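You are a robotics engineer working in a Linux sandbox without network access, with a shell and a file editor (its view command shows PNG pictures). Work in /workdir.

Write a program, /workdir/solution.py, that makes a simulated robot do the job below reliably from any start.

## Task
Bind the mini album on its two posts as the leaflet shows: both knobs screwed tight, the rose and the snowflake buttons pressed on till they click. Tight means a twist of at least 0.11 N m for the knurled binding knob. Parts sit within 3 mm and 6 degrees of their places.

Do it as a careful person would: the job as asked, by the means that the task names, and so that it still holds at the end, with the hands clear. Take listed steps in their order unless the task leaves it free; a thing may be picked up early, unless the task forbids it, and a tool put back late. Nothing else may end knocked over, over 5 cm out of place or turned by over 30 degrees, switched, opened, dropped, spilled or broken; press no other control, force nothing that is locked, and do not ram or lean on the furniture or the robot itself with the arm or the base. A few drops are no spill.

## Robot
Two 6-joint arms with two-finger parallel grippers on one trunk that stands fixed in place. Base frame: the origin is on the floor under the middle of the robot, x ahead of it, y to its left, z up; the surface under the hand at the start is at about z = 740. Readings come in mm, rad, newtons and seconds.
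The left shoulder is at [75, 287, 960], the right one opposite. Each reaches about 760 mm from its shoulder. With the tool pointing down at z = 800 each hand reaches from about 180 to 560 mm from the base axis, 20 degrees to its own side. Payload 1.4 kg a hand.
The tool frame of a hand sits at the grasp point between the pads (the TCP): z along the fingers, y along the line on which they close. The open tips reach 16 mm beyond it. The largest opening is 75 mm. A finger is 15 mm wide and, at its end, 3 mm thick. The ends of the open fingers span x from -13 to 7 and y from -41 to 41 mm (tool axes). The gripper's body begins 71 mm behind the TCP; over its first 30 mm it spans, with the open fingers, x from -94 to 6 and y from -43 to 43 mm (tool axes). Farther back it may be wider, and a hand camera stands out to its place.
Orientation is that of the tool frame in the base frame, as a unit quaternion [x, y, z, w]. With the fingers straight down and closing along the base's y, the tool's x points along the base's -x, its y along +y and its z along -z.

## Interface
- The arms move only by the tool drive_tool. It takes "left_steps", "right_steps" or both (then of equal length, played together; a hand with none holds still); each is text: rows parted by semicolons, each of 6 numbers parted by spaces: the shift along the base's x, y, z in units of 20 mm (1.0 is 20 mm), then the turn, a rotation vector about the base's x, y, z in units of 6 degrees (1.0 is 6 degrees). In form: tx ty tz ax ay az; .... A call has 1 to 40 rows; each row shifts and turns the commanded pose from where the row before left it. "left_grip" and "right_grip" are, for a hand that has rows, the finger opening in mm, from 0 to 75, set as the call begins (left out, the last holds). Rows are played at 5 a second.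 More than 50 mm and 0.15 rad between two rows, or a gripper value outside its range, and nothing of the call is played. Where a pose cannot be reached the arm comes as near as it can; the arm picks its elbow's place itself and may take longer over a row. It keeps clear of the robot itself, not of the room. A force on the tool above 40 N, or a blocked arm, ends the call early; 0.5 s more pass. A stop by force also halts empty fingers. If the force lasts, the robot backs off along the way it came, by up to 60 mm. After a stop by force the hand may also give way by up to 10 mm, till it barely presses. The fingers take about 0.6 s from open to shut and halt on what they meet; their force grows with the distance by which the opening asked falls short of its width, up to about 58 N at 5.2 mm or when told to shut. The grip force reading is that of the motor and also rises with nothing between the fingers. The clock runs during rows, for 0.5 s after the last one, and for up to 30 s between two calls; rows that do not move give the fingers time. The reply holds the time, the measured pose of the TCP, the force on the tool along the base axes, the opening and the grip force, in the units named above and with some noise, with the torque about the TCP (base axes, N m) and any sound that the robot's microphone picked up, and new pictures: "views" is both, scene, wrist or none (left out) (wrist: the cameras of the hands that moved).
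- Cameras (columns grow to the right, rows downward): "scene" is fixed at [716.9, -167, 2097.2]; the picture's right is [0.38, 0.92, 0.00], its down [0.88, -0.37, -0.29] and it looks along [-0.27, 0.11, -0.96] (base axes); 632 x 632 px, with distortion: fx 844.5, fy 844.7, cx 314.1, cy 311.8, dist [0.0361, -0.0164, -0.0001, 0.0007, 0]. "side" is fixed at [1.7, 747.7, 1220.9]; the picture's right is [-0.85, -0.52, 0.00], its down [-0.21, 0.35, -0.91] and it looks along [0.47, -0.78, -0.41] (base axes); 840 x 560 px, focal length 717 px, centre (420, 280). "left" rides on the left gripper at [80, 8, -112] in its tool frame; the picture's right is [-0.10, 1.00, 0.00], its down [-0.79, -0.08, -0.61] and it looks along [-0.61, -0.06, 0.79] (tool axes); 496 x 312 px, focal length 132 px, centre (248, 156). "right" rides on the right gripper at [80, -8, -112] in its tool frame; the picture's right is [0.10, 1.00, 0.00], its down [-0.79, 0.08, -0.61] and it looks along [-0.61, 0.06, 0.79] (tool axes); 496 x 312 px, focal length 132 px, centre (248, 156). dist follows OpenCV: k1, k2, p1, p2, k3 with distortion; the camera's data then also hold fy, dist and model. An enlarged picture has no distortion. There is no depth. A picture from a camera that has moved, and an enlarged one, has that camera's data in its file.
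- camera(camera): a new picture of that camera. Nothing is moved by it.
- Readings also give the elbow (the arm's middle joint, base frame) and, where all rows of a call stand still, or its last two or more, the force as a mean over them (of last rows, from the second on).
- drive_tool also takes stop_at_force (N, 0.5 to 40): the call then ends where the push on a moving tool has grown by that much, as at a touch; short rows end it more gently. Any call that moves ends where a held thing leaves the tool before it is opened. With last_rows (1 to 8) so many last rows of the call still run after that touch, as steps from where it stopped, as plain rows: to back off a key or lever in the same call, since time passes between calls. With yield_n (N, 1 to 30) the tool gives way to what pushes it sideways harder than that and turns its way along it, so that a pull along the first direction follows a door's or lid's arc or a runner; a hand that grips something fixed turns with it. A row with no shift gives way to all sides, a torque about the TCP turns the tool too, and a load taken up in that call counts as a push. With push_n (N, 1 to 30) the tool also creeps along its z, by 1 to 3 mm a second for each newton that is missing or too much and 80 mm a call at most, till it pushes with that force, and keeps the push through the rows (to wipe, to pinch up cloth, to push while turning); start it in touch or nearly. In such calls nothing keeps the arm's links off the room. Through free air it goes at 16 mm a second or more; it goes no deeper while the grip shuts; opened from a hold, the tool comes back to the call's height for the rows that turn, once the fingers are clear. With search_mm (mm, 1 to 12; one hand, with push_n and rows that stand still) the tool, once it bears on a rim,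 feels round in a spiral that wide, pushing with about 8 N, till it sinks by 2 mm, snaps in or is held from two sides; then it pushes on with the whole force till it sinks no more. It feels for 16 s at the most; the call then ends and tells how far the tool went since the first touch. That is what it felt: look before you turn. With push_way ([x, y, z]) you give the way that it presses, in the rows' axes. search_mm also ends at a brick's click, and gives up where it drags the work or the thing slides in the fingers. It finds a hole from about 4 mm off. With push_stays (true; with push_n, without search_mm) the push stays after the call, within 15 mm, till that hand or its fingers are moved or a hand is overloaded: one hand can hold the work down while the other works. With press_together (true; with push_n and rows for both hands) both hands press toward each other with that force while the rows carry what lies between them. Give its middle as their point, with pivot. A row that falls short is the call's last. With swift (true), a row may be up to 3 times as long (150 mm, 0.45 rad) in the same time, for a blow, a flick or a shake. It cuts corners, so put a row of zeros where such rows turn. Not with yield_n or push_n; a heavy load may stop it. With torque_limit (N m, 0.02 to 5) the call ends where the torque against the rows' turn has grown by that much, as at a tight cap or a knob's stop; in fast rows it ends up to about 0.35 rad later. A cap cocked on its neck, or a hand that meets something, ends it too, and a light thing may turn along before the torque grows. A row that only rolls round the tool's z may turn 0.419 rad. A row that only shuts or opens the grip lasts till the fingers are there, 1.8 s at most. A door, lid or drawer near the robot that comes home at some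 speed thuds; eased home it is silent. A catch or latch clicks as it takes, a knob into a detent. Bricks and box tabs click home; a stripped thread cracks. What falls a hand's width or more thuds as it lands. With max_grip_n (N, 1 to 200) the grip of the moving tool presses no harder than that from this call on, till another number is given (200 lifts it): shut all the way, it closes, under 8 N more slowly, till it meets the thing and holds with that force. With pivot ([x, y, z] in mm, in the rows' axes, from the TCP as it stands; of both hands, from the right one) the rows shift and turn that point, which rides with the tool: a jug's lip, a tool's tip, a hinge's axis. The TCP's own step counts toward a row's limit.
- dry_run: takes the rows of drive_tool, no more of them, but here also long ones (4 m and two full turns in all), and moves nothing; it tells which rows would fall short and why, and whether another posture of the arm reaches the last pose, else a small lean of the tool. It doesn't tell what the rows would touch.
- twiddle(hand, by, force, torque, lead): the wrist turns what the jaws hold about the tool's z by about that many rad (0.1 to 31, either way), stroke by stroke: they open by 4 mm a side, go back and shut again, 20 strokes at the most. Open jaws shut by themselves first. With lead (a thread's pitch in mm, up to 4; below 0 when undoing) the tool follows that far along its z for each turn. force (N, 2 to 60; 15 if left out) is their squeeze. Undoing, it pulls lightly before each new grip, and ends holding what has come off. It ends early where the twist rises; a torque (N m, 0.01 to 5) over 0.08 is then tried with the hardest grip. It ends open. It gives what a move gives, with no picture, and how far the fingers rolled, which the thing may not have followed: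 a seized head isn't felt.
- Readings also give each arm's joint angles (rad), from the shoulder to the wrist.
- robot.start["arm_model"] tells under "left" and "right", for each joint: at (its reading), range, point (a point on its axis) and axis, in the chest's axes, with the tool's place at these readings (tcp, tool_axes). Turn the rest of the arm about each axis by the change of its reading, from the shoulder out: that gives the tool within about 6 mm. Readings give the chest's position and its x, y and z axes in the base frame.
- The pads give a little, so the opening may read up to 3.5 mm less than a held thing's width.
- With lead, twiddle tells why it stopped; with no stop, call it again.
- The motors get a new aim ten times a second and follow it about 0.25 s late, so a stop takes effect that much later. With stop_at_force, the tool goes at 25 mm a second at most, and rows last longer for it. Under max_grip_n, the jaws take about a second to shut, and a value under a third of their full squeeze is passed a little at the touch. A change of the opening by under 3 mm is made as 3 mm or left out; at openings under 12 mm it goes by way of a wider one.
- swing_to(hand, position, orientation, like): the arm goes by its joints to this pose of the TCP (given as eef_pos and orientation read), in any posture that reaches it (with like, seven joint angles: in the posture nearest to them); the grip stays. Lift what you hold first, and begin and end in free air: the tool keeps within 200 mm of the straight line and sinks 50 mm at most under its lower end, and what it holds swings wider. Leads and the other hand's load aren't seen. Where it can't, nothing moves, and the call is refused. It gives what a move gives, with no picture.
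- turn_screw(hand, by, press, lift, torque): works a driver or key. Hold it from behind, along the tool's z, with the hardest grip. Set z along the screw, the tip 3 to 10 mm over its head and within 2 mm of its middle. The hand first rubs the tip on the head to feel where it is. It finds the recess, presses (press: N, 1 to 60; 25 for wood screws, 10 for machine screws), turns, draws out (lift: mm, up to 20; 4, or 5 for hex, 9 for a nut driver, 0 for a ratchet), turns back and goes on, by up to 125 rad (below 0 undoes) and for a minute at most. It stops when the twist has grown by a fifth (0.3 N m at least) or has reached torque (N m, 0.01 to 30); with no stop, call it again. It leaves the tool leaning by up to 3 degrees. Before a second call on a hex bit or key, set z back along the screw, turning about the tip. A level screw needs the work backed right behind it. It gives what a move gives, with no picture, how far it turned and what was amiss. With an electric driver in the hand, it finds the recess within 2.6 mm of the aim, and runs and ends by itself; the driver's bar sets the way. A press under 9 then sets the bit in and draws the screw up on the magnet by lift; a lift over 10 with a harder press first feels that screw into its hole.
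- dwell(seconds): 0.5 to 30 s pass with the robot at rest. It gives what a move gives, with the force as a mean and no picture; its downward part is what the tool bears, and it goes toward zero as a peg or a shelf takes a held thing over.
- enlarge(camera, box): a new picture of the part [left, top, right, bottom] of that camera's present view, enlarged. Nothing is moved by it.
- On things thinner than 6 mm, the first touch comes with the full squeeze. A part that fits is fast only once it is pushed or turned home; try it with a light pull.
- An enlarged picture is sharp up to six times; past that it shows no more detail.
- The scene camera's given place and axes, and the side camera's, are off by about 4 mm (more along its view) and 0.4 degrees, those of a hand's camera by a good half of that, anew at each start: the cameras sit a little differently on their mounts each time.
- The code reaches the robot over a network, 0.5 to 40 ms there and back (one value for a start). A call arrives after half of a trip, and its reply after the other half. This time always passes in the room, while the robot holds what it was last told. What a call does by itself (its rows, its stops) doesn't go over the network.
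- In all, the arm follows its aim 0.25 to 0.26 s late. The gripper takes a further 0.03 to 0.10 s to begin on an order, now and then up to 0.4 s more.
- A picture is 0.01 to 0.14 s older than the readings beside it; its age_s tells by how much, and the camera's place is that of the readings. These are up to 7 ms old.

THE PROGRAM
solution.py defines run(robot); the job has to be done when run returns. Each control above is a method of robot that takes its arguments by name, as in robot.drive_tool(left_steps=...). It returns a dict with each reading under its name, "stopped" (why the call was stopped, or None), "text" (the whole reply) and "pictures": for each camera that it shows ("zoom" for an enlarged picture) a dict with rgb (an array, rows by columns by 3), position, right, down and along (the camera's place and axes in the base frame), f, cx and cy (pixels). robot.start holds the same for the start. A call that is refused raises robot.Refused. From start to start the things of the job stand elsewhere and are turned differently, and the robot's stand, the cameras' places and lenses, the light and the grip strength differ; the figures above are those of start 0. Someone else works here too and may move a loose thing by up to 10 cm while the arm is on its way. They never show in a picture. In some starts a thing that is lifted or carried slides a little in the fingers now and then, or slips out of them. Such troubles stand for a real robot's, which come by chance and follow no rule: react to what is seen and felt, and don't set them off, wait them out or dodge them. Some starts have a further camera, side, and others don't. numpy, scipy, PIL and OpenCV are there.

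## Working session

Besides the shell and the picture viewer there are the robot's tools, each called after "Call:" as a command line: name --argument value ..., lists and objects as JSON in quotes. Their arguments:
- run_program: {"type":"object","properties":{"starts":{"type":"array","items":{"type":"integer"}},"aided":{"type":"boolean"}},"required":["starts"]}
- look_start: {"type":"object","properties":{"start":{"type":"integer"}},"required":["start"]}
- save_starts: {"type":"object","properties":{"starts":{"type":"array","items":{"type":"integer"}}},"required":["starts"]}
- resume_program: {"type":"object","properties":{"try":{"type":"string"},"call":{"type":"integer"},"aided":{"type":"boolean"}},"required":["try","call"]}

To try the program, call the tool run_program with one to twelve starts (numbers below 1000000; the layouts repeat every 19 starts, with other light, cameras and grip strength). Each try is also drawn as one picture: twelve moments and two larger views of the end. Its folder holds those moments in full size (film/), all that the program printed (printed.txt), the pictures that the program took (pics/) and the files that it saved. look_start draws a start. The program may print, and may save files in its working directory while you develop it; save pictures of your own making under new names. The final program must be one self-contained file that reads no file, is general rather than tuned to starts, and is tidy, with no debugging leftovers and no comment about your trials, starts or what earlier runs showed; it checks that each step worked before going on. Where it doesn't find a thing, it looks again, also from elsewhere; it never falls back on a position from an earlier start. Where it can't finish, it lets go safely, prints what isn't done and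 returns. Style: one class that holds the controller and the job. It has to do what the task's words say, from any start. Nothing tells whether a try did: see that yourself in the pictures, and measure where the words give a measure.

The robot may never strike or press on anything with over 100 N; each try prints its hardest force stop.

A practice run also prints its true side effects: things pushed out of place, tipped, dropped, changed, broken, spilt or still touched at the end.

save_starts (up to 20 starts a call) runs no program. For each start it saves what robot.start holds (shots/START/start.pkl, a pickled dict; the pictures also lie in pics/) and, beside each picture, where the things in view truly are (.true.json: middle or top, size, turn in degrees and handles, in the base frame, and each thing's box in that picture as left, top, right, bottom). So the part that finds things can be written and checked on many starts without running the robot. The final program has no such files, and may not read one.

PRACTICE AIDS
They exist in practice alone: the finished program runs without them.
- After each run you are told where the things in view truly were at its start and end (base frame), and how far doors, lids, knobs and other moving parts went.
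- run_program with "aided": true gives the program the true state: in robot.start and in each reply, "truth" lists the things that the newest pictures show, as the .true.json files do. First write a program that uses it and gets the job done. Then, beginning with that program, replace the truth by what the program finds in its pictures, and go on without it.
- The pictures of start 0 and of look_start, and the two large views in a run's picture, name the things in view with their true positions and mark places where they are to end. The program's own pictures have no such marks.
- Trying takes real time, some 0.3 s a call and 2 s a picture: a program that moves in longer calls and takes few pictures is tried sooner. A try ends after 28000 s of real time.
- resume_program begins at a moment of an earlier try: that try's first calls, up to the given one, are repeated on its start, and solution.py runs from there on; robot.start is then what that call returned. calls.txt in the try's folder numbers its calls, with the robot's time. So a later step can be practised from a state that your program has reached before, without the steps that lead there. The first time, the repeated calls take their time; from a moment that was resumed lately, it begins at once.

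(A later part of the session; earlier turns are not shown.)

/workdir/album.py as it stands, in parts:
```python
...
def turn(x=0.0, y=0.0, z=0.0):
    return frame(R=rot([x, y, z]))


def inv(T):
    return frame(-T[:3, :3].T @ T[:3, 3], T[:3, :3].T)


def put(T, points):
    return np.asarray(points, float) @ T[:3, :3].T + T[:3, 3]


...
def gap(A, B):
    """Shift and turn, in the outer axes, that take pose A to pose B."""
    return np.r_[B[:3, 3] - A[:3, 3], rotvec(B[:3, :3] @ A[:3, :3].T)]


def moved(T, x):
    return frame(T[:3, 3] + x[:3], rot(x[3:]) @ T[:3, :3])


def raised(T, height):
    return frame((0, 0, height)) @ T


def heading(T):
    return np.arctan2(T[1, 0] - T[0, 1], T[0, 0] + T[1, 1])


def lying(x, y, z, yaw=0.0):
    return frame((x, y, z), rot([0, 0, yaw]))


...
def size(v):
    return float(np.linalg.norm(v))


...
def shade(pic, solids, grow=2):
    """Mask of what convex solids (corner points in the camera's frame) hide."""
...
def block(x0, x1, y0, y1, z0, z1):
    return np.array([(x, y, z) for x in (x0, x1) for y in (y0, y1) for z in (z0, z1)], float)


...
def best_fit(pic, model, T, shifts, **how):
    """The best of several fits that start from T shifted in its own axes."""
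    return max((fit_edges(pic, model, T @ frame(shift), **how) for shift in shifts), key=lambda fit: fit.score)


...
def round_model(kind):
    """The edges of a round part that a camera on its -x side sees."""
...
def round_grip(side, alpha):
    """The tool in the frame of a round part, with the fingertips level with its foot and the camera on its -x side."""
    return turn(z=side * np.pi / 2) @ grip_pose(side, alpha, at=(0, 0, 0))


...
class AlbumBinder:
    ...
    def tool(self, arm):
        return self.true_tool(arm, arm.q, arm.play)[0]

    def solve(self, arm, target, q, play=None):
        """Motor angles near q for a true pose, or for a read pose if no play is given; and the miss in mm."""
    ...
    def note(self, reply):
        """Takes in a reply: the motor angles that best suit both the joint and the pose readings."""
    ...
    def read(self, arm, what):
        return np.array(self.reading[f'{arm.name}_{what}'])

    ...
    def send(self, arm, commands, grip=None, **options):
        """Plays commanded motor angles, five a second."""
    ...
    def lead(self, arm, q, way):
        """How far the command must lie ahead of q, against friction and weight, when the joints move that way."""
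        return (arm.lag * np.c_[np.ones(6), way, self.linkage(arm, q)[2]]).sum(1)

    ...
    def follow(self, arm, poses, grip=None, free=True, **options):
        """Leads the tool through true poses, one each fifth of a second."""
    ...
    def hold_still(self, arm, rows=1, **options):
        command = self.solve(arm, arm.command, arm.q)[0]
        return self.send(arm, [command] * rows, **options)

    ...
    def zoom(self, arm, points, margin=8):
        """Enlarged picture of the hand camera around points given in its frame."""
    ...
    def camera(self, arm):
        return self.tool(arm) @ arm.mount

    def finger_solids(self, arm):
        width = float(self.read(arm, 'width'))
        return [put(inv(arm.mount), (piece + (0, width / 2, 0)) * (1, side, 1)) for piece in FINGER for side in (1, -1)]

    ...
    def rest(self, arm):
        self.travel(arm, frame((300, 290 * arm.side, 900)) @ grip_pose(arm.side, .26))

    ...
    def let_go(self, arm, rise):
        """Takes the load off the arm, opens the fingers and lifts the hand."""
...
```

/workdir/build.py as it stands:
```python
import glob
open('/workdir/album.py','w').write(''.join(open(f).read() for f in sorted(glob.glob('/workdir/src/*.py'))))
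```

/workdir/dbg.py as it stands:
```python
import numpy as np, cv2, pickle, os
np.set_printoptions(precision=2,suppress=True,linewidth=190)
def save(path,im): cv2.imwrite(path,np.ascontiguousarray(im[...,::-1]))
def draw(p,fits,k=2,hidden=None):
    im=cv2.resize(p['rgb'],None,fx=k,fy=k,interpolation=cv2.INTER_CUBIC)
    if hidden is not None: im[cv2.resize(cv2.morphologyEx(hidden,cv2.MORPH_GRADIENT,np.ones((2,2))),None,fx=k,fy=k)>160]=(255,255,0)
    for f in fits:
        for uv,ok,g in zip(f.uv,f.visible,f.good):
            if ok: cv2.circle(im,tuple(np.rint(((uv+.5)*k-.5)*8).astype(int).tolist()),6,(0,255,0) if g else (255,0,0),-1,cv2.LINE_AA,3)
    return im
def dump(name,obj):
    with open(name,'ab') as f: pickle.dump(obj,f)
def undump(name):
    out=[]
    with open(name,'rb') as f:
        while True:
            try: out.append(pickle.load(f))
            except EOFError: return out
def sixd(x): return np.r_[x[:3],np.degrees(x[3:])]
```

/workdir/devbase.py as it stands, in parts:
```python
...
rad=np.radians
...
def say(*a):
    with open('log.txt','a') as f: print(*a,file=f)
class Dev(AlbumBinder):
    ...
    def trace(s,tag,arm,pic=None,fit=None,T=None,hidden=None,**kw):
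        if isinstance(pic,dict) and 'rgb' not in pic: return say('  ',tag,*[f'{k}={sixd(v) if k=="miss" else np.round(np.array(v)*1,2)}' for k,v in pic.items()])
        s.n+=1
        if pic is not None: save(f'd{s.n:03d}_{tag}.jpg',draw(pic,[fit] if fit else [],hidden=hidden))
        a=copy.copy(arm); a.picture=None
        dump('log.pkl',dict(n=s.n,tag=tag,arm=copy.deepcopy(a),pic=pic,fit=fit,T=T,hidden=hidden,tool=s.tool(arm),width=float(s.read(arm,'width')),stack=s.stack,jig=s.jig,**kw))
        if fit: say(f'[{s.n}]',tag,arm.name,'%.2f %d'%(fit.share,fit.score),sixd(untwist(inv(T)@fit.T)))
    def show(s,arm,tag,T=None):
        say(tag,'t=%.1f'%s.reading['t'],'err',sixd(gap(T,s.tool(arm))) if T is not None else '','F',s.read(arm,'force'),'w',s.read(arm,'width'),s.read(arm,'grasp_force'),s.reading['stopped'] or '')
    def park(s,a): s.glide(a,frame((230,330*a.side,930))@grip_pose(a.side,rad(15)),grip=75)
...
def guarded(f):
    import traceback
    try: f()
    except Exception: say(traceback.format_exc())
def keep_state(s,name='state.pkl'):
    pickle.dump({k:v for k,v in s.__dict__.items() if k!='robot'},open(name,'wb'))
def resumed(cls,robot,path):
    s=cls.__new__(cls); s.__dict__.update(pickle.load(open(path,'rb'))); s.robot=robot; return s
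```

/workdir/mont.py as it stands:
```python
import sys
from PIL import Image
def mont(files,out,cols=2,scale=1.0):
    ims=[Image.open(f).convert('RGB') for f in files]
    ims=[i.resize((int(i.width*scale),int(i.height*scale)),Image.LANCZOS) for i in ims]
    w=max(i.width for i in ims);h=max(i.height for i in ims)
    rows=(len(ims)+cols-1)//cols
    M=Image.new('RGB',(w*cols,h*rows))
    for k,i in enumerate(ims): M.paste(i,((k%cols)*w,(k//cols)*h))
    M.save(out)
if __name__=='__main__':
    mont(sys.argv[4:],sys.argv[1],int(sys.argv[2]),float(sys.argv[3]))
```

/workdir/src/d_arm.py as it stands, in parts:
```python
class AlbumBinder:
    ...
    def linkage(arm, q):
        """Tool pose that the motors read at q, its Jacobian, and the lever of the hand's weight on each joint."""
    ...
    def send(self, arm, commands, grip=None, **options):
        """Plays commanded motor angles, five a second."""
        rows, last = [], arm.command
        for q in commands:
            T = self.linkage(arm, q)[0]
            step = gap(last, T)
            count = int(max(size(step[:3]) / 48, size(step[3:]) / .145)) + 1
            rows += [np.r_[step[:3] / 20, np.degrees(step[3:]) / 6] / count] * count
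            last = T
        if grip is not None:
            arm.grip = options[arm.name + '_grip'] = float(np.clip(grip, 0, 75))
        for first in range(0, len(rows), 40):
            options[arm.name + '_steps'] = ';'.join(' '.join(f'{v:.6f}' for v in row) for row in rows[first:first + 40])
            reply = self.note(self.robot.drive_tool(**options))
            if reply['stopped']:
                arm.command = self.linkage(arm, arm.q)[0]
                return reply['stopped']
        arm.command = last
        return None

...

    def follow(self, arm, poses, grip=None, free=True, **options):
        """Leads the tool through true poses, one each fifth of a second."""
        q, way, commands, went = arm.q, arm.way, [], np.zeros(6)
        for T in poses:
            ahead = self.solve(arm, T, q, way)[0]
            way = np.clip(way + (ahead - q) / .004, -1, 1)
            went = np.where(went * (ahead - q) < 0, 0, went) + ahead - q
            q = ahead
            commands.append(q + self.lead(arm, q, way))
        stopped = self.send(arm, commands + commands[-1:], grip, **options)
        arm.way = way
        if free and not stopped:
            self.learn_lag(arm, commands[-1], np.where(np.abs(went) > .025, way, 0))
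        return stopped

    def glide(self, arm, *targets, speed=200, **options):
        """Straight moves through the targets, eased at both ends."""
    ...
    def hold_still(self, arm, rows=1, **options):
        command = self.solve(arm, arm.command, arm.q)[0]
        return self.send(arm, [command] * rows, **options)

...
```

```bash
cd /workdir; cat runs/020_start0/log.txt; tail -2 runs/020_start0/calls.txt; python mont.py tmp/m.jpg 5 0.4 $(ls runs/020_start0/d*.jpg | head -20)
```

```text
[np.float64(0.76), np.float64(0.92), np.float64(1.04), np.float64(1.14), np.float64(1.2), np.float64(1.24), np.float64(1.25), np.float64(1.24), np.float64(1.2), np.float64(1.13), np.float64(1.04), np.float64(0.91), np.float64(0.74)]
first t=659.0 err [-0.73  0.21  0.17  0.   -0.12  0.35] lag [-1.15 10.8  -3.52 -4.    0.35  5.16] F [-3.2 -2.4  1.4] M [ 0.05 -0.04  0.03] w 16.7 25.8 []
back t=666.1 err [-0.41  0.11 -0.08  0.13 -0.3   0.05] lag [ -0.37   7.18 -15.17  12.13   0.15   0.32] F [-3.8 -1.1 -0.6] M [-0.02 -0.03 -0.04] w 29.8 0.1 []
[105] knob right 0.49 11 [-0.04 -0.65 -0.71 -0.   -0.   -0.  ]
shut t=668.0 err [-0.72 -1.08 -0.23  0.27 -0.06  0.04] lag [  3.05   6.77 -14.92   8.71   4.63   2.61] F [-0.7 -0.1 -0.5] M [-0.02 -0.01  0.  ] w 16.7 16.5 []
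turned t=672.9 err [ 0.72 -0.03 -0.09 -0.13 -0.22  0.12] lag [-0.58  3.69  4.49 -5.05 -3.18  2.38] F [-2.4 -2.1  0.6] M [ 0.08 -0.02  0.02] w 16.7 16.4 []
back t=679.9 err [ 0.92  0.26  0.38  0.29 -0.15 -0.09] lag [ 1.27  1.15 -1.62  4.53  2.69 -0.81] F [-1.6  0.7  0.1] M [ 0.   -0.06 -0.03] w 29.8 0.0 []
[106] knob right 0.51 11 [-0.06 -0.76 -0.88  0.   -0.   -0.  ]
shut t=682.1 err [ 0.22 -0.49 -0.06  0.23  0.02  0.06] lag [ 2.24  0.68 -2.08  1.21  3.66  2.83] F [-1.  -0.6 -0.7] M [-0.02 -0.01  0.01] w 16.7 16.8 []
turned t=687.0 err [ 1.12 -0.22 -0.58 -0.01 -0.15  0.31] lag [ 1.11  2.28  4.84 -3.26  0.38  6.83] F [-2.6 -1.6  0.8] M [ 0.04 -0.04  0.09] w 16.7 16.6 []
back t=693.9 err [-0.69 -0.72 -1.42  0.12 -0.1  -0.16] lag [  0.97   5.92 -16.7   12.79   0.66  -1.55] F [-2.3  0.2 -0.1] M [-0.03  0.   -0.03] w 29.8 0.1 []
[107] knob right 0.44 10 [-0.05 -0.84 -1.28 -0.   -0.   -0.  ]
shut t=696.1 err [ 0.17 -0.63 -0.86  0.07 -0.11  0.05] lag [ 1.24  1.01 -6.33  5.67  0.75  2.6 ] F [1.3 1.1 1.7] M [-0.02 -0.04  0.02] w 16.8 16.7 []
turned t=701.0 err [ 0.41 -0.52 -1.47 -0.15 -0.34  0.17] lag [-0.45  7.41 -7.23  5.38 -4.19  3.68] F [-1.8 -1.5  0. ] M [-0.02  0.07  0.05] w 16.8 16.8 []
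back t=708.0 err [-0.8  -0.56 -0.62  0.05  0.02 -0.15] lag [ 0.56  4.02 -9.56  5.95  0.35 -1.71] F [-1.4  0.3 -0.5] M [-0.01 -0.01  0.  ] w 29.8 0.0 []
[108] knob right 0.41 11 [-0.03 -0.34 -1.91 -0.   -0.   -0.  ]
shut t=710.1 err [-0.84 -1.48 -0.61  0.19  0.18  0.04] lag [ 3.64  3.28 -8.14  2.29  5.16  3.74] F [-3.  -0.2  0.1] M [-0.01 -0.03 -0.06] w 16.7 16.4 []
turned t=715.0 err [-0.39 -0.2  -0.96 -0.01  0.1   0.31] lag [ 0.44  3.87  2.18 -5.72  2.07  5.68] F [0.2 0.2 1.4] M [ 0.01 -0.03  0.08] w 16.7 16.6 []
back t=722.0 err [-0.43 -0.5  -1.42  0.07  0.02  0.04] lag [ 0.87  0.95 -7.39  5.9   1.3   1.26] F [-1.   0.1 -0.4] M [ 0.    0.01 -0.07] w 29.8 0.0 []
[109] knob right 0.45 9 [-0.04 -0.28 -1.92  0.   -0.   -0.  ]
shut t=724.1 err [-0.43 -0.58 -1.51  0.04  0.    0.04] lag [ 0.79  1.06 -7.89  6.35  0.29  1.25] F [-0.8  0.1 -0.7] M [-0.02 -0.02  0.05] w 16.8 16.3 []
turned t=729.0 err [ 0.53 -0.77 -1.85 -0.18 -0.07 -0.12] lag [ 0.56  0.05  4.49 -5.   -3.65 -0.71] F [-3.5 -2.2  0.1] M [ 0.05 -0.07  0.05] w 16.8 16.3 []
back t=736.0 err [-0.17 -0.08 -2.02 -0.12  0.02 -0.16] lag [-0.63 -2.02 -3.49  5.13 -2.08 -2.51] F [-0.4 -0.3 -0.6] M [-0.08  0.   -0.04] w 29.8 0.0 []
[110] knob right 0.44 9 [-0.03 -0.17 -2.33  0.    0.   -0.  ]
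shut t=738.1 err [-0.03 -0.3  -1.95  0.07  0.09  0.06] lag [ 1.32 -2.81 -1.88  3.08  2.71  2.32] F [-3.2 -0.3  0.5] M [ 0.   -0.04 -0.01] w 16.9 16.3 []
turned t=743.0 err [ 0.56 -1.01 -2.44 -0.13  0.17  0.06] lag [ 2.1  -3.66  9.52 -8.7   0.07  3.38] F [-3.2 -2.3  0.5] M [ 0.11 -0.09  0.06] w 16.9 16.4 []
back t=749.8 err [ 0.46 -1.37 -1.52 -0.07 -0.09 -0.19] lag [ 1.75  1.02 -6.79  6.87 -1.63 -0.67] F [-1.4 -0.8  0.2] M [ 0.01 -0.01  0.  ] w 29.9 0.0 []
[111] knob right 0.47 10 [-0.06 -0.15 -2.88  0.   -0.   -0.  ]
shut t=751.9 err [-0.34 -1.44 -1.31  0.18  0.27  0.15] lag [ 3.91 -1.79 -0.94 -2.14  6.76  5.96] F [-1.3 -0.5  1.1] M [-0.02 -0.04 -0.03] w 16.8 16.5 []
turned t=756.8 err [-0.51 -0.59 -1.92 -0.18 -0.02  0.37] lag [-0.3   5.35 -4.31  0.17 -1.31  6.97] F [-1.8 -1.7  0.9] M [0.11 0.01 0.05] w 16.8 16.9 []
back t=763.8 err [-0.25 -0.91 -1.74 -0.07 -0.09 -0.12] lag [  0.6    2.3  -10.34   9.09  -1.68  -0.79] F [-1.2 -0.2 -0.3] M [-0.02 -0.03 -0.02] w 29.8 0.2 []
[112] knob right 0.48 9 [-0.06 -0.08 -2.77  0.   -0.   -0.  ]
shut t=766.0 err [-0.85 -1.05 -1.78  0.07  0.19  0.12] lag [ 2.1  -0.37 -6.19  2.28  3.79  3.96] F [-1.8 -1.3  1.2] M [-0.02 -0.05  0.02] w 16.8 16.7 []
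turned t=770.8 err [-0.28 -0.79 -1.92 -0.23  0.17  0.03] lag [ 0.36 -1.07  6.82 -9.87 -1.97  1.54] F [-2.4 -2.   1.2] M [ 0.08 -0.06  0.08] w 16.8 16.6 []
back t=777.8 err [-1.27 -0.81 -2.95  0.04  0.03 -0.15] lag [  0.62   4.07 -18.56  14.29   0.34  -1.71] F [-3.5 -1.4  0.2] M [ 0.   -0.08  0.  ] w 29.8 0.1 []
[113] knob right 0.51 9 [-0.05 -0.04 -3.25 -0.   -0.    0.  ]
shut t=780.0 err [-0.9  -0.97 -2.35 -0.19  0.12  0.12] lag [ 0.17 -1.82 -5.82  2.55 -2.71  3.4 ] F [ 0.7 -0.3 -0.3] M [-0.01  0.02 -0.04] w 16.9 16.3 []
turned t=784.8 err [-0.2  -0.61 -3.19 -0.16 -0.15 -0.06] lag [-0.49  3.68 -7.12  4.6  -3.96 -0.66] F [-2.2 -2.8  0.1] M [ 0.12 -0.06  0.02] w 16.9 17.3 []
back t=791.8 err [-1.99 -0.93 -2.1  -0.04  0.34  0.15] lag [ 0.7   0.65 -8.31  1.56  1.97  2.6 ] F [-2.7  0.2 -1.4] M [-0.01 -0.06 -0.04] w 29.9 0.2 []
[114] knob right 0.41 9 [-0.03 -0.02 -3.51 -0.    0.   -0.  ]
shut t=793.9 err [-0.98 -0.93 -2.04  0.01  0.11  0.07] lag [ 1.18  1.31 -9.92  6.7   0.99  1.79] F [-0.3  0.  -0.2] M [-0.05  0.01 -0.05] w 16.8 16.3 []
turned t=798.8 err [ 0.03 -0.56 -2.44  0.15 -0.1   0.23] lag [ 1.73  6.72 -9.22  7.18  2.87  5.38] F [-3.2 -2.6  0.5] M [-0.01 -0.07  0.02] w 16.8 16.6 []
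back t=805.7 err [-1.39 -1.48 -2.05 -0.15  0.18  0.02] lag [  1.01   1.42 -10.     4.23  -0.57   1.61] F [-5.1 -1.7  0.3] M [ 0.01 -0.05 -0.04] w 29.8 0.0 []
[115] knob right 0.48 9 [-0.06  0.16 -2.77 -0.   -0.   -0.  ]
shut t=807.9 err [-0.96 -1.98 -1.88 -0.12  0.09  0.12] lag [  2.23   2.2  -11.04   5.22  -0.13   4.6 ] F [-2.1  0.1  1.5] M [ 0.01  0.02 -0.04] w 16.9 16.1 []
turned t=812.7 err [-1.07 -0.71 -2.58  0.05  0.16  0.68] lag [ 1.43  6.48 -9.56  4.3   5.15 12.73] F [-0.2 -1.3  2.4] M [-0.06  0.    0.05] w 16.8 16.2 []
back t=819.8 err [-0.34 -1.64 -1.82 -0.23  0.08 -0.04] lag [ 1.28 -0.94 -4.6   2.41 -2.26  1.42] F [-3.  -0.7  0. ] M [ 0.   -0.03 -0.02] w 29.8 0.1 []
[116] knob right 0.51 9 [-0.04 -0.04 -3.66  0.   -0.   -0.  ]
shut t=821.7 err [-0.98 -1.86 -1.83 -0.04  0.3   0.2 ] lag [ 3.02 -1.16 -4.17 -1.28  3.51  6.14] F [-0.6 -1.6 -0.1] M [-0.05 -0.01  0.  ] w 16.8 16.4 []
turned t=826.5 err [-0.54 -0.56 -2.27  0.03  0.26  0.49] lag [ 1.71  1.59  0.68 -3.74  4.89  9.61] F [-0.8 -0.8  0.1] M [ 0.01 -0.02  0.03] w 16.8 16.2 []
back t=833.5 err [-1.7  -1.17 -1.99 -0.05  0.23  0.02] lag [  0.95   2.66 -11.58   4.63   0.94   1.12] F [-1.7 -1.1  0.5] M [ 0.03  0.01 -0.02] w 29.8 0.1 []
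[117] knob right 0.49 11 [-0.01 -0.32 -3.63 -0.   -0.   -0.  ]
shut t=835.6 err [-0.73 -1.59 -1.97 -0.04  0.04  0.08] lag [  2.05   2.63 -11.66   7.25  -0.15   3.62] F [-3.8 -0.1  0.3] M [-0.03  0.01  0.  ] w 16.8 16.1 []
turned t=840.5 err [ 0.14 -0.33 -2.48 -0.08 -0.2   0.18] lag [-0.25  5.14 -6.59  5.4  -2.04  3.56] F [-2.7 -1.8 -0.1] M [-0.02  0.07  0.03] w 16.8 16.0 []
back t=847.3 err [-1.27 -0.72 -2.58 -0.04 -0.1   0.02] lag [ -0.15   5.67 -20.22  15.31  -0.99   0.37] F [-0.3 -0.1  0.9] M [-0.02 -0.04 -0.01] w 29.8 0.1 []
[118] knob right 0.47 9 [-0.03 -0.35 -3.85 -0.   -0.   -0.  ]
shut t=849.4 err [-1.22 -1.71 -2.16 -0.29  0.11  0.34] lag [ 0.95 -0.26 -8.13  1.37 -2.28  7.71] F [0.5 0.4 2. ] M [-0.06 -0.01 -0.01] w 16.8 16.6 []
turned t=854.4 err [-0.82 -0.52 -2.46  0.07  0.3   0.55] lag [ 1.78  1.9  -1.07 -2.45  6.07 10.6 ] F [-2.8 -2.8  0.5] M [ 0.05 -0.04  0.  ] w 16.8 16.1 []
488 849.4 s drive_tool
489 854.4 s drive_tool
```

View /workdir/tmp/m.jpg

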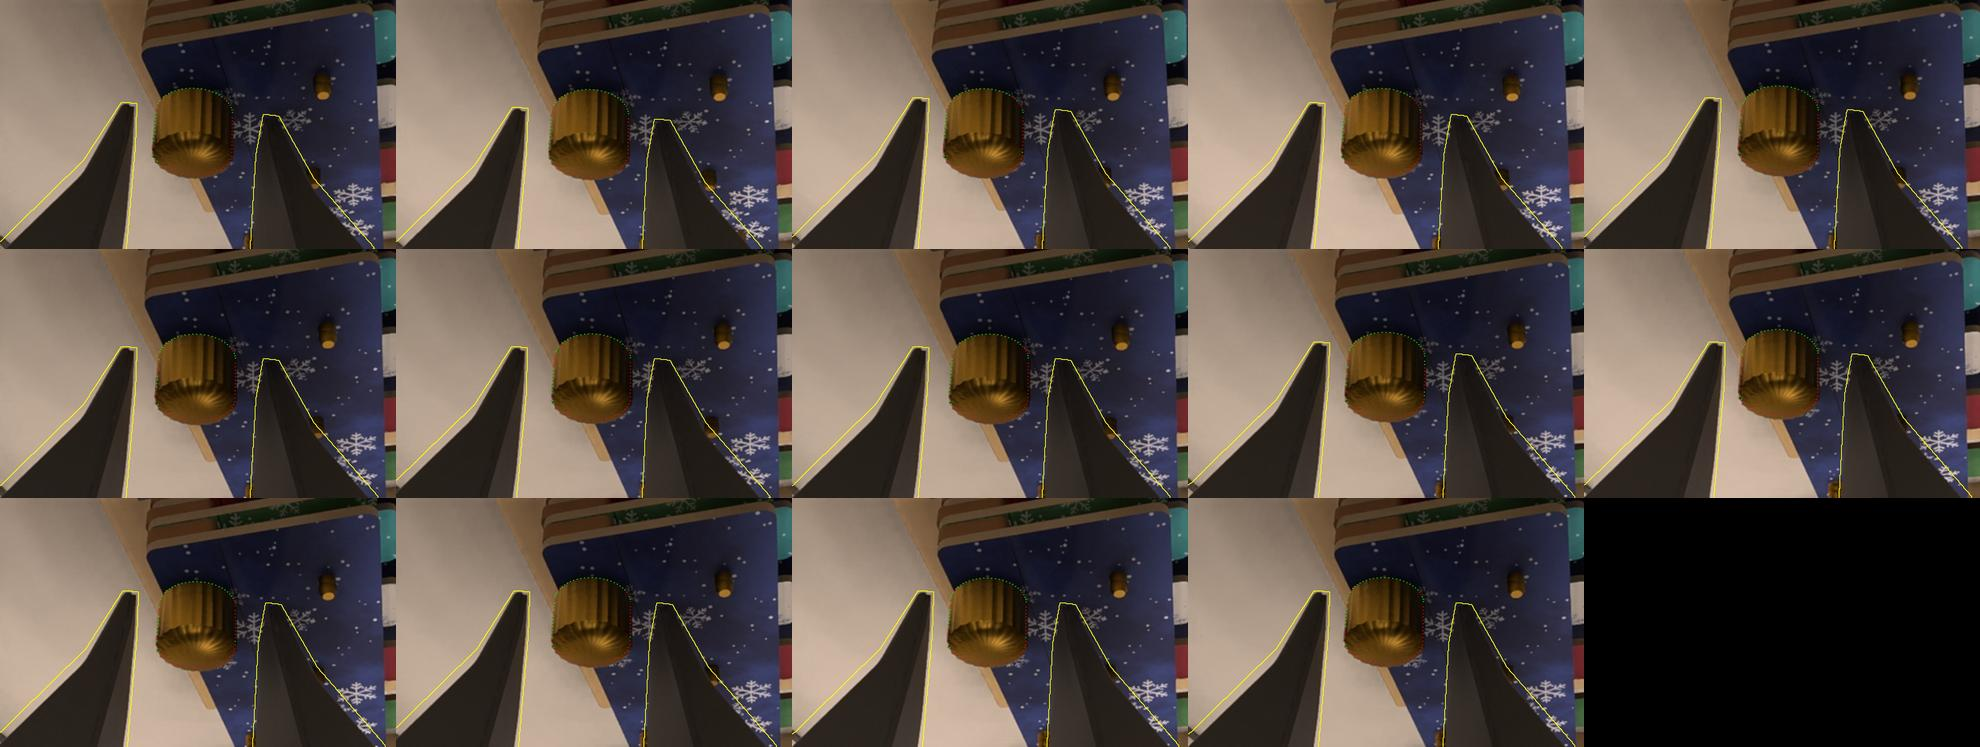

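```bash
cd /workdir; ls -l --time-style=full-iso runs/020_start0/{solution.py,d105*,d118*} | cut -c30-; cat > solution.py <<'E'
import sys; sys.path.insert(0,'/workdir')
from devbase import *
class X(Dev):
    def job(s):
        a=s.plan.arm; G=round_grip(a.side,s.plan.alpha); c=s.g[:2,3]; h0=heading(s.g)
        def at(z,d): return lying(*c,z,h0+rad(d))@G
        def sweep(z,d0,d1,**kw):
            n=int(abs(d1-d0)/6)+2
            return s.follow(a,[at(z,d0+(d1-d0)*(.4*t+.6*t*t*(3-2*t))) for t in np.arange(1,n+1)/n],**kw)
        def rep(tag,T):
            e=gap(T@inv(G),s.tool(a)@inv(G)); lag=s.solve(a,a.command,a.q)[0]-a.q-s.lead(a,a.q,a.way)
            say(tag,'t=%.1f'%s.reading['t'],'err',sixd(e),'lag',lag*1e3,'F',s.read(a,'force'),'M',s.read(a,'moment'),'w',s.read(a,'width'),s.read(a,'grasp_force'),[l for l in s.reading['text'].split('\n') if not l.startswith(('left','right','chest','t:'))])
            return e
        z=792; d=-45; forces=[20,20,30,42,60]; k=0
        for i in range(12):
            a.way=np.zeros(6); s.send(a,[a.q+s.lead(a,a.q,a.way)]*2); s.hold_still(a,2,grip=30)
            sweep(z+.5,d,60); d=-60
            pose=lying(*c,789,h0+rad(60))
            T=inv(s.camera(a))@pose; pic=s.zoom(a,put(T,block(-16,16,-16,16,-6,14)),2); hid=shade(pic,s.finger_solids(a))
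            fit=best_fit(pic,round_model('knob'),T,[(0,0,d) for d in (-3,-1.5,0,1.5)],hidden=hid,prior=np.diag([3,1e-3,1e-3]+[1e7]*3)); s.trace('knob',a,pic,fit,T,hid)
            s.hold_still(a,2,grip=0,max_grip_n=forces[k]); e=rep('shut',at(z,60))
            sweep(z+e[2]-3,60,-60,free=False); e=rep('turned',at(z,-60))
            if e[5]>.02 or k:
                M=[s.note(s.robot.dwell(seconds=.5))[a.name+'_moment'] for _ in range(3)]; say('M',np.mean(M,0)); k+=1
                if k==len(forces): break
        s.let_go(a,40); s.rest(a)
        keep_state(s)
def run(robot): guarded(resumed(X,robot,'/workdir/runs/020_start0/state.pkl').job)
E
```

```text
51 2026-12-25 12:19:57.479396013 +0000 runs/020_start0/d105_knob.jpg
32 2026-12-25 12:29:01.423441665 +0000 runs/020_start0/d118_knob.jpg
23 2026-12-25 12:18:22.673274621 +0000 runs/020_start0/solution.py
```

Call:
resume_program --try "020_start0" --call 489

```text
start 0: the program ran to its end; ended at 1041 s after 76 calls; force stops 0; side effects: none; picture: runs/021_start0/film.png
truly, at the start (base frame, mm): purple album page middle [407.0, 263.0, 755.0], turned -84.0 degrees; spacer strip middle [403.0, -206.0, 754.0], turned -110.0 degrees; teal album page middle [500.0, 128.0, 755.0], turned -89.0 degrees; spacer strip middle [446.0, -223.0, 754.0], turned -113.0 degrees; white album page middle [328.0, 116.0, 755.0], turned -85.0 degrees; spacer strip middle [489.0, -240.0, 754.0], turned -111.0 degrees; red album page middle [493.0, 270.0, 755.0], turned -87.0 degrees; spacer strip middle [532.0, -256.0, 754.0], turned -109.0 degrees; green album page middle [322.0, 256.0, 755.0], turned -83.0 degrees; spacer strip middle [574.0, -273.0, 754.0], turned -112.0 degrees; album front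 cover middle [417.0, 122.0, 756.0], turned -88.0 degrees; knurled binding knob middle [327.0, -149.0, 747.0], turned -83.0 degrees; knurled binding knob middle [343.0, -311.0, 747.0], turned -51.0 degrees; paper rose middle [405.0, -123.0, 747.0], turned -93.0 degrees; snowflake button middle [616.0, -42.0, 744.0], turned -57.0 degrees; snowflake button middle [399.0, -69.0, 744.0], turned -17.0 degrees
truly, at the end (base frame, mm): purple album page middle [487.0, -56.0, 758.0], turned -91.0 degrees; spacer strip middle [507.0, -55.0, 785.0], turned -91.0 degrees; teal album page middle [486.0, -55.0, 764.0], turned -91.0 degrees; spacer strip middle [508.0, -55.0, 778.0], turned -91.0 degrees; white album page middle [486.0, -55.0, 771.0], turned -91.0 degrees; spacer strip middle [507.0, -55.0, 772.0], turned -91.0 degrees; red album page middle [486.0, -55.0, 777.0], turned -91.0 degrees; spacer strip middle [507.0, -55.0, 766.0], turned -91.0 degrees; green album page middle [486.0, -55.0, 783.0], turned -91.0 degrees; spacer strip middle [507.0, -56.0, 759.0], turned -91.0 degrees; album front cover middle [490.0, -55.0, 790.0], turned -91.0 degrees; knurled binding knob middle [507.0, -92.0, 796.0], turned -119.0 degrees; knurled binding knob middle [343.0, -311.0, 747.0], turned -51.0 degrees; paper rose middle [405.0, -123.0, 747.0], turned -93.0 degrees; snowflake button middle [616.0, -42.0, 744.0], turned -57.0 degrees; snowflake button middle [399.0, -69.0, 744.0], turned -17.0 degrees
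```

```bash
cd /workdir; cat runs/021_start0/log.txt; tail -2 runs/021_start0/calls.txt;  ls -l --time-style=full-iso runs/021_start0/d*.jpg | cut -c30-; python mont.py tmp/m.jpg 4 0.5 $(ls runs/021_start0/d*.jpg | head -20)
```

```text
[119] knob right 0.36 8 [-0.02  0.06  0.47 -0.    0.    0.  ]
shut t=863.1 err [-0.68 -1.55 -1.85  0.06  0.08  0.12] lag [  2.5    0.81 -12.1    7.4    2.06   4.96] F [0.6 0.7 1.8] M [-0.06  0.07 -0.02] w 17.2 16.1 []
turned t=868.3 err [-0.49 -0.61 -2.84  0.28  0.02  0.21] lag [  2.42  10.39 -10.03   3.75   5.41   5.46] F [-1.7 -1.9  1.5] M [0.02 0.01 0.04] w 17.2 16.7 []
[120] knob right 0.35 7 [-0.03  0.42 -0.18 -0.    0.   -0.  ]
shut t=877.6 err [-0.74 -1.8  -0.39 -0.06 -0.07  0.24] lag [  2.     5.38 -13.86   7.16  -0.08   5.89] F [-1.9  0.4  0.5] M [-0.04 -0.06  0.  ] w 17.2 16.4 []
turned t=882.9 err [-0.78 -0.24 -0.78  0.1  -0.05  0.27] lag [ 0.3  11.03 -9.04  1.59  1.99  4.87] F [-1.7 -1.9  1.8] M [0.02 0.05 0.  ] w 17.2 16.4 []
[121] knob right 0.32 7 [-0.02  0.35  0.07 -0.   -0.   -0.  ]
shut t=892.2 err [-0.41 -0.82  0.2  -0.18 -0.01  0.04] lag [ 0.34  1.55 -4.01  1.47 -1.96  1.36] F [-1.1 -0.2  0.8] M [-0.04 -0.04 -0.03] w 17.3 16.5 []
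turned t=897.5 err [ 0.19 -0.82 -0.27  0.14  0.25 -0.11] lag [  3.2    0.07  10.63 -13.22   4.31   0.61] F [-2.2 -2.9 -0.4] M [ 0.08 -0.04  0.04] w 17.3 16.4 []
[122] knob right 0.36 8 [-0.04  0.33 -0.66 -0.   -0.   -0.  ]
shut t=906.8 err [-0.51 -0.73 -0.16  0.1   0.06  0.29] lag [ 1.7   0.68 -4.78  1.08  3.3   6.81] F [-1.9 -0.5  0.8] M [-0.01 -0.05  0.02] w 16.9 16.1 []
turned t=912.1 err [-0.03 -0.77 -0.68  0.1   0.05  0.22] lag [ 2.19  6.56 -1.12 -3.22  2.93  5.93] F [-2.  -1.9  0.1] M [ 0.   -0.04  0.05] w 16.9 15.5 []
[123] knob right 0.36 8 [-0.02  0.38 -0.9  -0.    0.    0.  ]
shut t=921.5 err [-0.82 -1.29 -0.08  0.05 -0.05  0.07] lag [  1.74   6.5  -14.91   8.12   0.54   3.67] F [-3.  -0.9  0.5] M [ 0.   -0.05 -0.01] w 17.2 16.5 []
turned t=926.8 err [-0.44 -0.88 -0.69  0.15 -0.22  0.2 ] lag [  1.55  14.49 -16.73   8.92   1.56   5.01] F [-1.9 -1.3  1.3] M [0.02 0.05 0.05] w 17.2 15.6 []
[124] knob right 0.33 8 [-0.02  0.38 -1.28 -0.    0.   -0.  ]
shut t=936.2 err [-0.59 -1.38  0.33 -0.04 -0.05  0.07] lag [  1.99   4.88 -10.32   5.49   0.15   2.99] F [-2.8 -0.9 -0.7] M [-0.01 -0.06  0.02] w 17.2 16.7 []
turned t=941.5 err [-0.57 -0.57 -0.45  0.2   0.05 -0.06] lag [ 1.82  7.85 -5.32 -1.71  3.57  0.22] F [-2.5 -1.7  1. ] M [ 0.06 -0.03  0.03] w 17.2 16.5 []
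[125] knob right 0.37 7 [-0.01  0.5  -1.16  0.    0.   -0.  ]
shut t=951.0 err [-0.68 -0.86  0.82  0.12 -0.08  0.08] lag [  1.93   6.28 -12.39   5.99   2.89   3.81] F [-2.9 -0.6 -0.2] M [ 0.   -0.02 -0.01] w 16.7 16.4 []
turned t=956.3 err [-0.27 -0.83 -0.11  0.16 -0.24  0.2 ] lag [  1.6   13.82 -16.77  10.07   1.54   5.03] F [-2.1 -1.7  0.9] M [ 0.   -0.01  0.07] w 16.7 17.1 []
[126] knob right 0.44 9 [-0.03  0.26 -1.21 -0.   -0.   -0.  ]
shut t=965.7 err [-0.86 -1.03  1.06  0.13 -0.01  0.01] lag [  2.24   6.48 -12.04   4.84   2.5    1.73] F [-2.4 -0.7  0.1] M [-0.03 -0.07 -0.03] w 17.2 17.4 []
turned t=971.1 err [-1.58  0.26  0.08  0.38  0.22  0.18] lag [ 1.09  9.6  -9.04 -0.05  8.31  2.96] F [-3.2 -1.6  1.1] M [0.01 0.01 0.07] w 16.9 17.3 []
[127] knob right 0.36 8 [-0.02  0.32 -1.73 -0.    0.   -0.  ]
shut t=980.5 err [-1.02 -0.88 -0.27 -0.09  0.02  0.11] lag [ 0.64  2.92 -9.98  4.12 -0.24  3.11] F [-2.5 -0.5 -0.4] M [ 0.02 -0.02 -0.05] w 16.8 16.6 []
turned t=985.8 err [-1.38 -0.18 -1.48  0.13  0.03  0.16] lag [  0.04  11.03 -12.11   2.93   2.78   2.44] F [-1.  -2.2  1. ] M [0.03 0.01 0.06] w 17.0 18.4 []
[128] knob right 0.44 8 [ 0.    0.36 -1.82 -0.    0.   -0.  ]
shut t=995.4 err [-1.09 -1.79 -0.11  0.02 -0.27  0.18] lag [  1.89  11.54 -26.4   15.78  -0.32   5.93] F [-0.4 -0.3  0.1] M [ 0.02  0.   -0.03] w 16.7 16.9 []
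turned t=1001.0 err [-1.42 -0.43 -0.77  0.04  0.3   0.19] lag [ 0.68  5.    0.54 -8.94  3.56  3.65] F [2.7 1.7 1. ] M [0.01 0.04 0.04] w 17.2 18.8 []
[129] knob right 0.40 9 [-0.03  0.18 -1.74 -0.    0.   -0.  ]
shut t=1010.7 err [-1.26 -1.22  0.7   0.1  -0.04  0.08] lag [  2.     8.95 -16.99   7.88   1.59   2.79] F [0.8 0.5 0.7] M [-0.01  0.06 -0.01] w 16.7 16.0 []
turned t=1016.0 err [-1.7   0.1   0.06 -0.06  0.39  0.53] lag [ -0.7    3.46   3.61 -11.     3.55   8.43] F [-2.6 -3.2  0.5] M [ 0.03 -0.01  0.06] w 17.2 18.6 []
[130] knob right 0.40 9 [-0.01  0.27 -1.55  0.    0.   -0.  ]
shut t=1025.6 err [-1.33 -1.73 -0.44  0.03  0.05  0.12] lag [  2.46   7.04 -17.11   8.53   1.29   5.  ] F [-0.6 -0.4  0.4] M [-0.01  0.03 -0.04] w 16.7 17.6 []
turned t=1030.9 err [-1.6  -0.15 -1.27  0.14  0.32  0.72] lag [ 0.88  8.47 -5.8  -2.28  6.95 13.04] F [-2.1 -1.9  1.5] M [0.04 0.   0.11] w 17.2 20.1 []
564 1035.0 s drive_tool
565 1040.8 s drive_tool
09 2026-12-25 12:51:40.867461612 +0000 runs/021_start0/d119_knob.jpg
14 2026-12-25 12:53:09.035464650 +0000 runs/021_start0/d120_knob.jpg
33 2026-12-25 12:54:26.487467320 +0000 runs/021_start0/d121_knob.jpg
21 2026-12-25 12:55:49.339470175 +0000 runs/021_start0/d122_knob.jpg
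37 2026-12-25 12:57:04.799472776 +0000 runs/021_start0/d123_knob.jpg
96 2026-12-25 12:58:37.908853944 +0000 runs/021_start0/d124_knob.jpg
43 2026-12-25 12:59:47.407478380 +0000 runs/021_start0/d125_knob.jpg
66 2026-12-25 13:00:40.704125601 +0000 runs/021_start0/d126_knob.jpg
18 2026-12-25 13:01:28.627481869 +0000 runs/021_start0/d127_knob.jpg
31 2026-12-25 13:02:11.651483351 +0000 runs/021_start0/d128_knob.jpg
82 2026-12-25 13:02:58.219484956 +0000 runs/021_start0/d129_knob.jpg
94 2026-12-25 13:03:48.527486690 +0000 runs/021_start0/d130_knob.jpg
```

View /workdir/tmp/m.jpg

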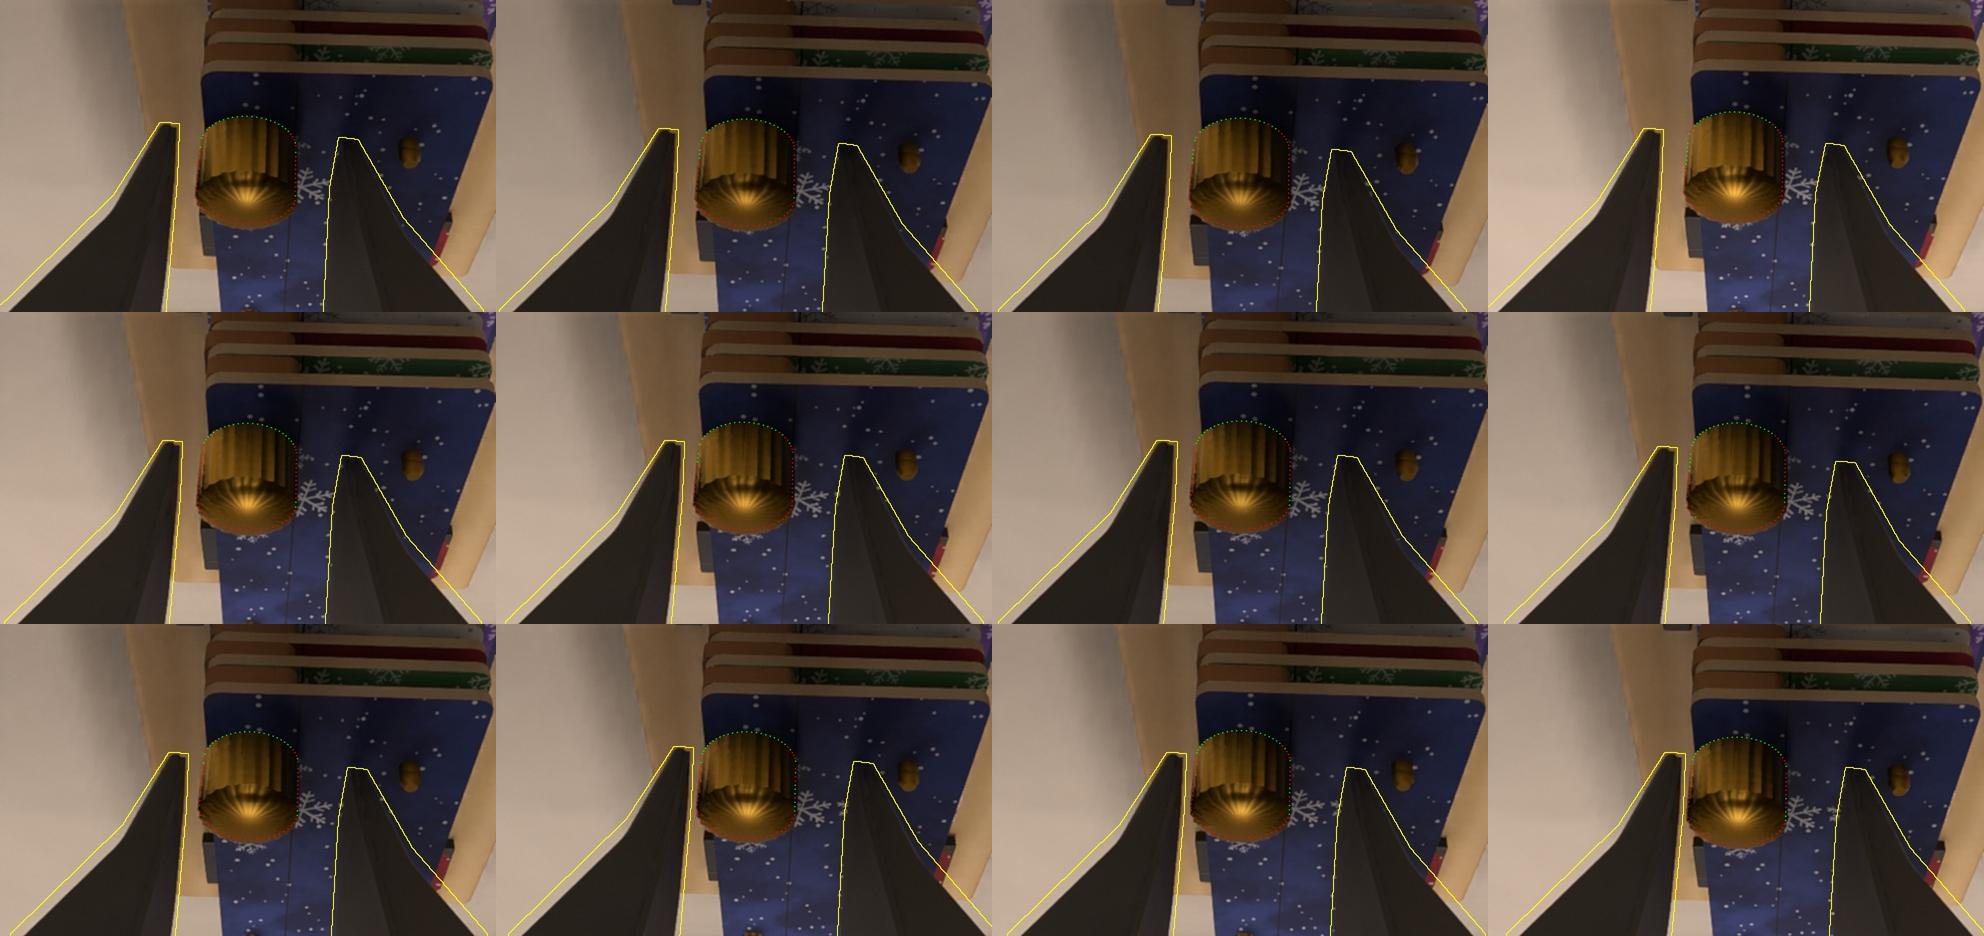

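```bash
cd /workdir
ls -l --time-style=full-iso runs/019_start0/{solution.py,d*.jpg} | awk '{print $7,$9}' | cut -c1-8,19-; for s in 0 1 3 7 14 17; do echo $s $(ls -l --time-style=full-iso runs/016_start$s/d*.jpg | awk '{print $7}' | cut -c1-8 | sed -n '1p;20p;40p;60p;80p;$p') $(tail -1 runs/016_start$s/calls.txt); done;  ls -l --time-style=full-iso runs/021_start0/ | awk '{print $7,$9}' | cut -c1-8,19- | tail -8; ps aux | head -20
```

```text
12:15:01 runs/019_start0/d092_knob.jpg
12:15:04 runs/019_start0/d093_knob.jpg
12:15:07 runs/019_start0/d094_knob.jpg
12:15:12 runs/019_start0/d095_carried.jpg
12:15:16 runs/019_start0/d096_jig.jpg
12:15:19 runs/019_start0/d097_carried.jpg
12:15:20 runs/019_start0/d098_jig.jpg
12:15:21 runs/019_start0/d099_cover.jpg
12:15:39 runs/019_start0/d100_dip.jpg
12:15:47 runs/019_start0/d101_carried.jpg
12:15:48 runs/019_start0/d102_jig.jpg
12:15:49 runs/019_start0/d103_cover.jpg
12:16:07 runs/019_start0/d104_dip.jpg
12:14:52 runs/019_start0/solution.py
0 10:48:02 10:49:52 10:53:38 10:57:03 11:00:01 11:03:45 372 613.9 s drive_tool
1 10:48:02 10:50:03 10:54:00 10:57:09 11:00:25 329 605.1 s drive_tool
3 10:47:42 10:49:40 10:53:23 10:56:32 11:00:08 11:05:13 404 645.8 s drive_tool
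7 10:47:43 10:49:41 10:53:21 10:56:23 10:59:15 11:32:32 774 1272.5 s drive_tool
14 10:47:43 10:49:49 10:53:12 10:56:59 11:01:03 11:09:28 444 711.2 s drive_tool
17 10:47:42 10:49:44 10:53:06 10:56:14 10:59:42 11:20:15 566 900.6 s drive_tool
13:05:31 film
00:00:00 film.png
13:03:48 log.pkl
13:04:13 log.txt
13:03:48 pics
12:32:46 printed.txt
12:32:45 solution.py
13:04:29 state.pkl
USER       PID %CPU %MEM    VSZ   RSS TTY      STAT START   TIME COMMAND
root         1  0.5  0.3  67472 13436 ?        S<Ll 08:00   1:44 /process_api --firecracker-init --addr 0.0.0.0:2024 --max-ws-buffer-size 32768 --block-local-connections --log-vsock-port 5002 --control-vsock-port 5001 --listen-vsock-port 2024 --tcp-readiness-only --auth-required
root         2  0.0  0.0      0     0 ?        S    08:00   0:00 [kthreadd]
root         3  0.0  0.0      0     0 ?        S    08:00   0:00 [pool_workqueue_release]
root         4  0.0  0.0      0     0 ?        I<   08:00   0:00 [kworker/R-rcu_gp]
root         5  0.0  0.0      0     0 ?        I<   08:00   0:00 [kworker/R-sync_wq]
root         6  0.0  0.0      0     0 ?        I<   08:00   0:00 [kworker/R-kvfree_rcu_reclaim]
root         7  0.0  0.0      0     0 ?        I<   08:00   0:00 [kworker/R-slub_flushwq]
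root         8  0.0  0.0      0     0 ?        I<   08:00   0:00 [kworker/R-netns]
root        10  0.0  0.0      0     0 ?        I<   08:00   0:00 [kworker/0:0H-kblockd]
root        13  0.0  0.0      0     0 ?        I<   08:00   0:00 [kworker/R-mm_percpu_wq]
root        14  0.0  0.0      0     0 ?        S    08:00   0:00 [ksoftirqd/0]
root        15  0.0  0.0      0     0 ?        I    08:00   0:08 [rcu_preempt]
root        16  0.0  0.0      0     0 ?        S    08:00   0:00 [rcu_exp_par_gp_kthread_worker/0]
root        17  0.0  0.0      0     0 ?        S    08:00   0:00 [rcu_exp_gp_kthread_worker]
root        18  0.0  0.0      0     0 ?        S    08:00   0:00 [migration/0]
root        19  0.0  0.0      0     0 ?        I<   08:00   0:00 [kworker/R-vmap_drain]
root        20  0.0  0.0      0     0 ?        I<   08:00   0:00 [kworker/R-vmap_drain_helpers]
root        21  0.0  0.0      0     0 ?        S    08:00   0:00 [cpuhp/0]
root        22  0.0  0.0      0     0 ?        S    08:00   0:00 [cpuhp/1]
```

```bash
cd /workdir; python - <<'E'
p='/workdir/src/d_arm.py'; s=open(p).read()
s=s.replace("""            count = int(max(size(step[:3]) / 48, size(step[3:]) / .145)) + 1
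""","""            count = int(max(size(step[:3]) / 48, size(step[3:]) / .145) / (3 if options.get('swift') else 1)) + 1
""")
s=s.replace('''    def follow(self, arm, poses, grip=None, free=True, **options):
        """Leads the tool through true poses, one each fifth of a second."""
        q, way, commands, went = arm.q, arm.way, [], np.zeros(6)
''','''    def follow(self, arm, poses, grip=None, free=True, wait=False, **options):
        """Leads the tool through true poses, one each fifth of a second; with `wait`, once the fingers have moved."""
        q, way, went = arm.q, arm.way, np.zeros(6)
        commands = [None] * wait
''')
s=s.replace('''        """Plays commanded motor angles, five a second."""''','''        """Plays commanded motor angles, five a second; None stands still."""''')
s=s.replace("            T = self.linkage(arm, q)[0]\n            step = gap(last, T)","            T = last if q is None else self.linkage(arm, q)[0]\n            step = gap(last, T)")
s=s.replace('''        command = self.solve(arm, arm.command, arm.q)[0]
        return self.send(arm, [command] * rows, **options)''','''        return self.send(arm, [None] * rows, **options)''')
open(p,'w').write(s)
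E
cat >> src/f_round.py <<'E'

    def sweep(self, arm, axis, hand, end, step, press=0.0, **options):
        """Turns the hand about an upright axis to the angle `end`, pressing down on the way."""
        start = heading(inv(axis) @ self.tool(arm) @ inv(hand))
        count = int(abs(end - start) / step) + 3
        poses = [raised(axis, -press * (t < 1)) @ turn(z=start + (end - start) * t * (.6 + .4 * t * (3 - 2 * t))) @ hand
                 for t in np.arange(1, count + 1) / count]
        stopped = self.follow(arm, poses, wait=True, free=not press, **options)
        return stopped, heading(inv(axis) @ self.tool(arm) @ inv(hand)) - start
E
python build.py; cat > solution.py <<'E'
import sys; sys.path.insert(0,'/workdir')
from devbase import *
class X(Dev):
    def job(s):
        a=s.plan.arm; G=round_grip(a.side,s.plan.alpha); axis=lying(*s.g[:2,3],792.5,heading(s.g))
        def rep(tag,r):
            e=gap(axis,s.tool(a)@inv(G)); lag=s.solve(a,a.command,a.q)[0]-a.q-s.lead(a,a.q,a.way)
            say(tag,'t=%.1f'%s.reading['t'],'%.0f'%np.degrees(r[1]),'err',sixd(e),'lag',lag*1e3,'F',s.read(a,'force'),'M',s.read(a,'moment'),'w',s.read(a,'width'),s.read(a,'grasp_force'),[l for l in s.reading['text'].split('\n') if not l.startswith(('left','right','chest','t:'))])
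        def look():
            pose=raised(axis,-4)@turn(z=rad(60))
            T=inv(s.camera(a))@pose; pic=s.zoom(a,put(T,block(-16,16,-16,16,-6,14)),2); hid=shade(pic,s.finger_solids(a))
            fit=best_fit(pic,round_model('knob'),T,[(0,0,d) for d in (-3,-1.5,0,1.5)],hidden=hid,prior=np.diag([3,1e-3,1e-3]+[1e7]*3)); s.trace('knob',a,pic,fit,T,hid)
        limits=[(32,.08),(32,.08),(200,.12),(200,.2),(200,.3),(200,.45),(200,.7),(200,2)]; k=0
        for i in range(20):
            rep('back',s.sweep(a,axis,G,rad(60),.25,grip=32,swift=True))
            if k: look()
            r=s.sweep(a,axis,G,rad(-60),.125 if k<2 else .06,3,grip=0,max_grip_n=limits[k][0],torque_limit=limits[k][1]); rep('turn %s'%(limits[k],),r)
            if r[0] or k>1 or i>10: k+=1
            if k==len(limits): break
        s.sweep(a,axis,G,rad(0),.25,grip=32,swift=True); s.glide(a,raised(s.tool(a),40))
        keep_state(s)
def run(robot): guarded(resumed(X,robot,'/workdir/runs/020_start0/state.pkl').job)
E
```

```text
(no output)
```

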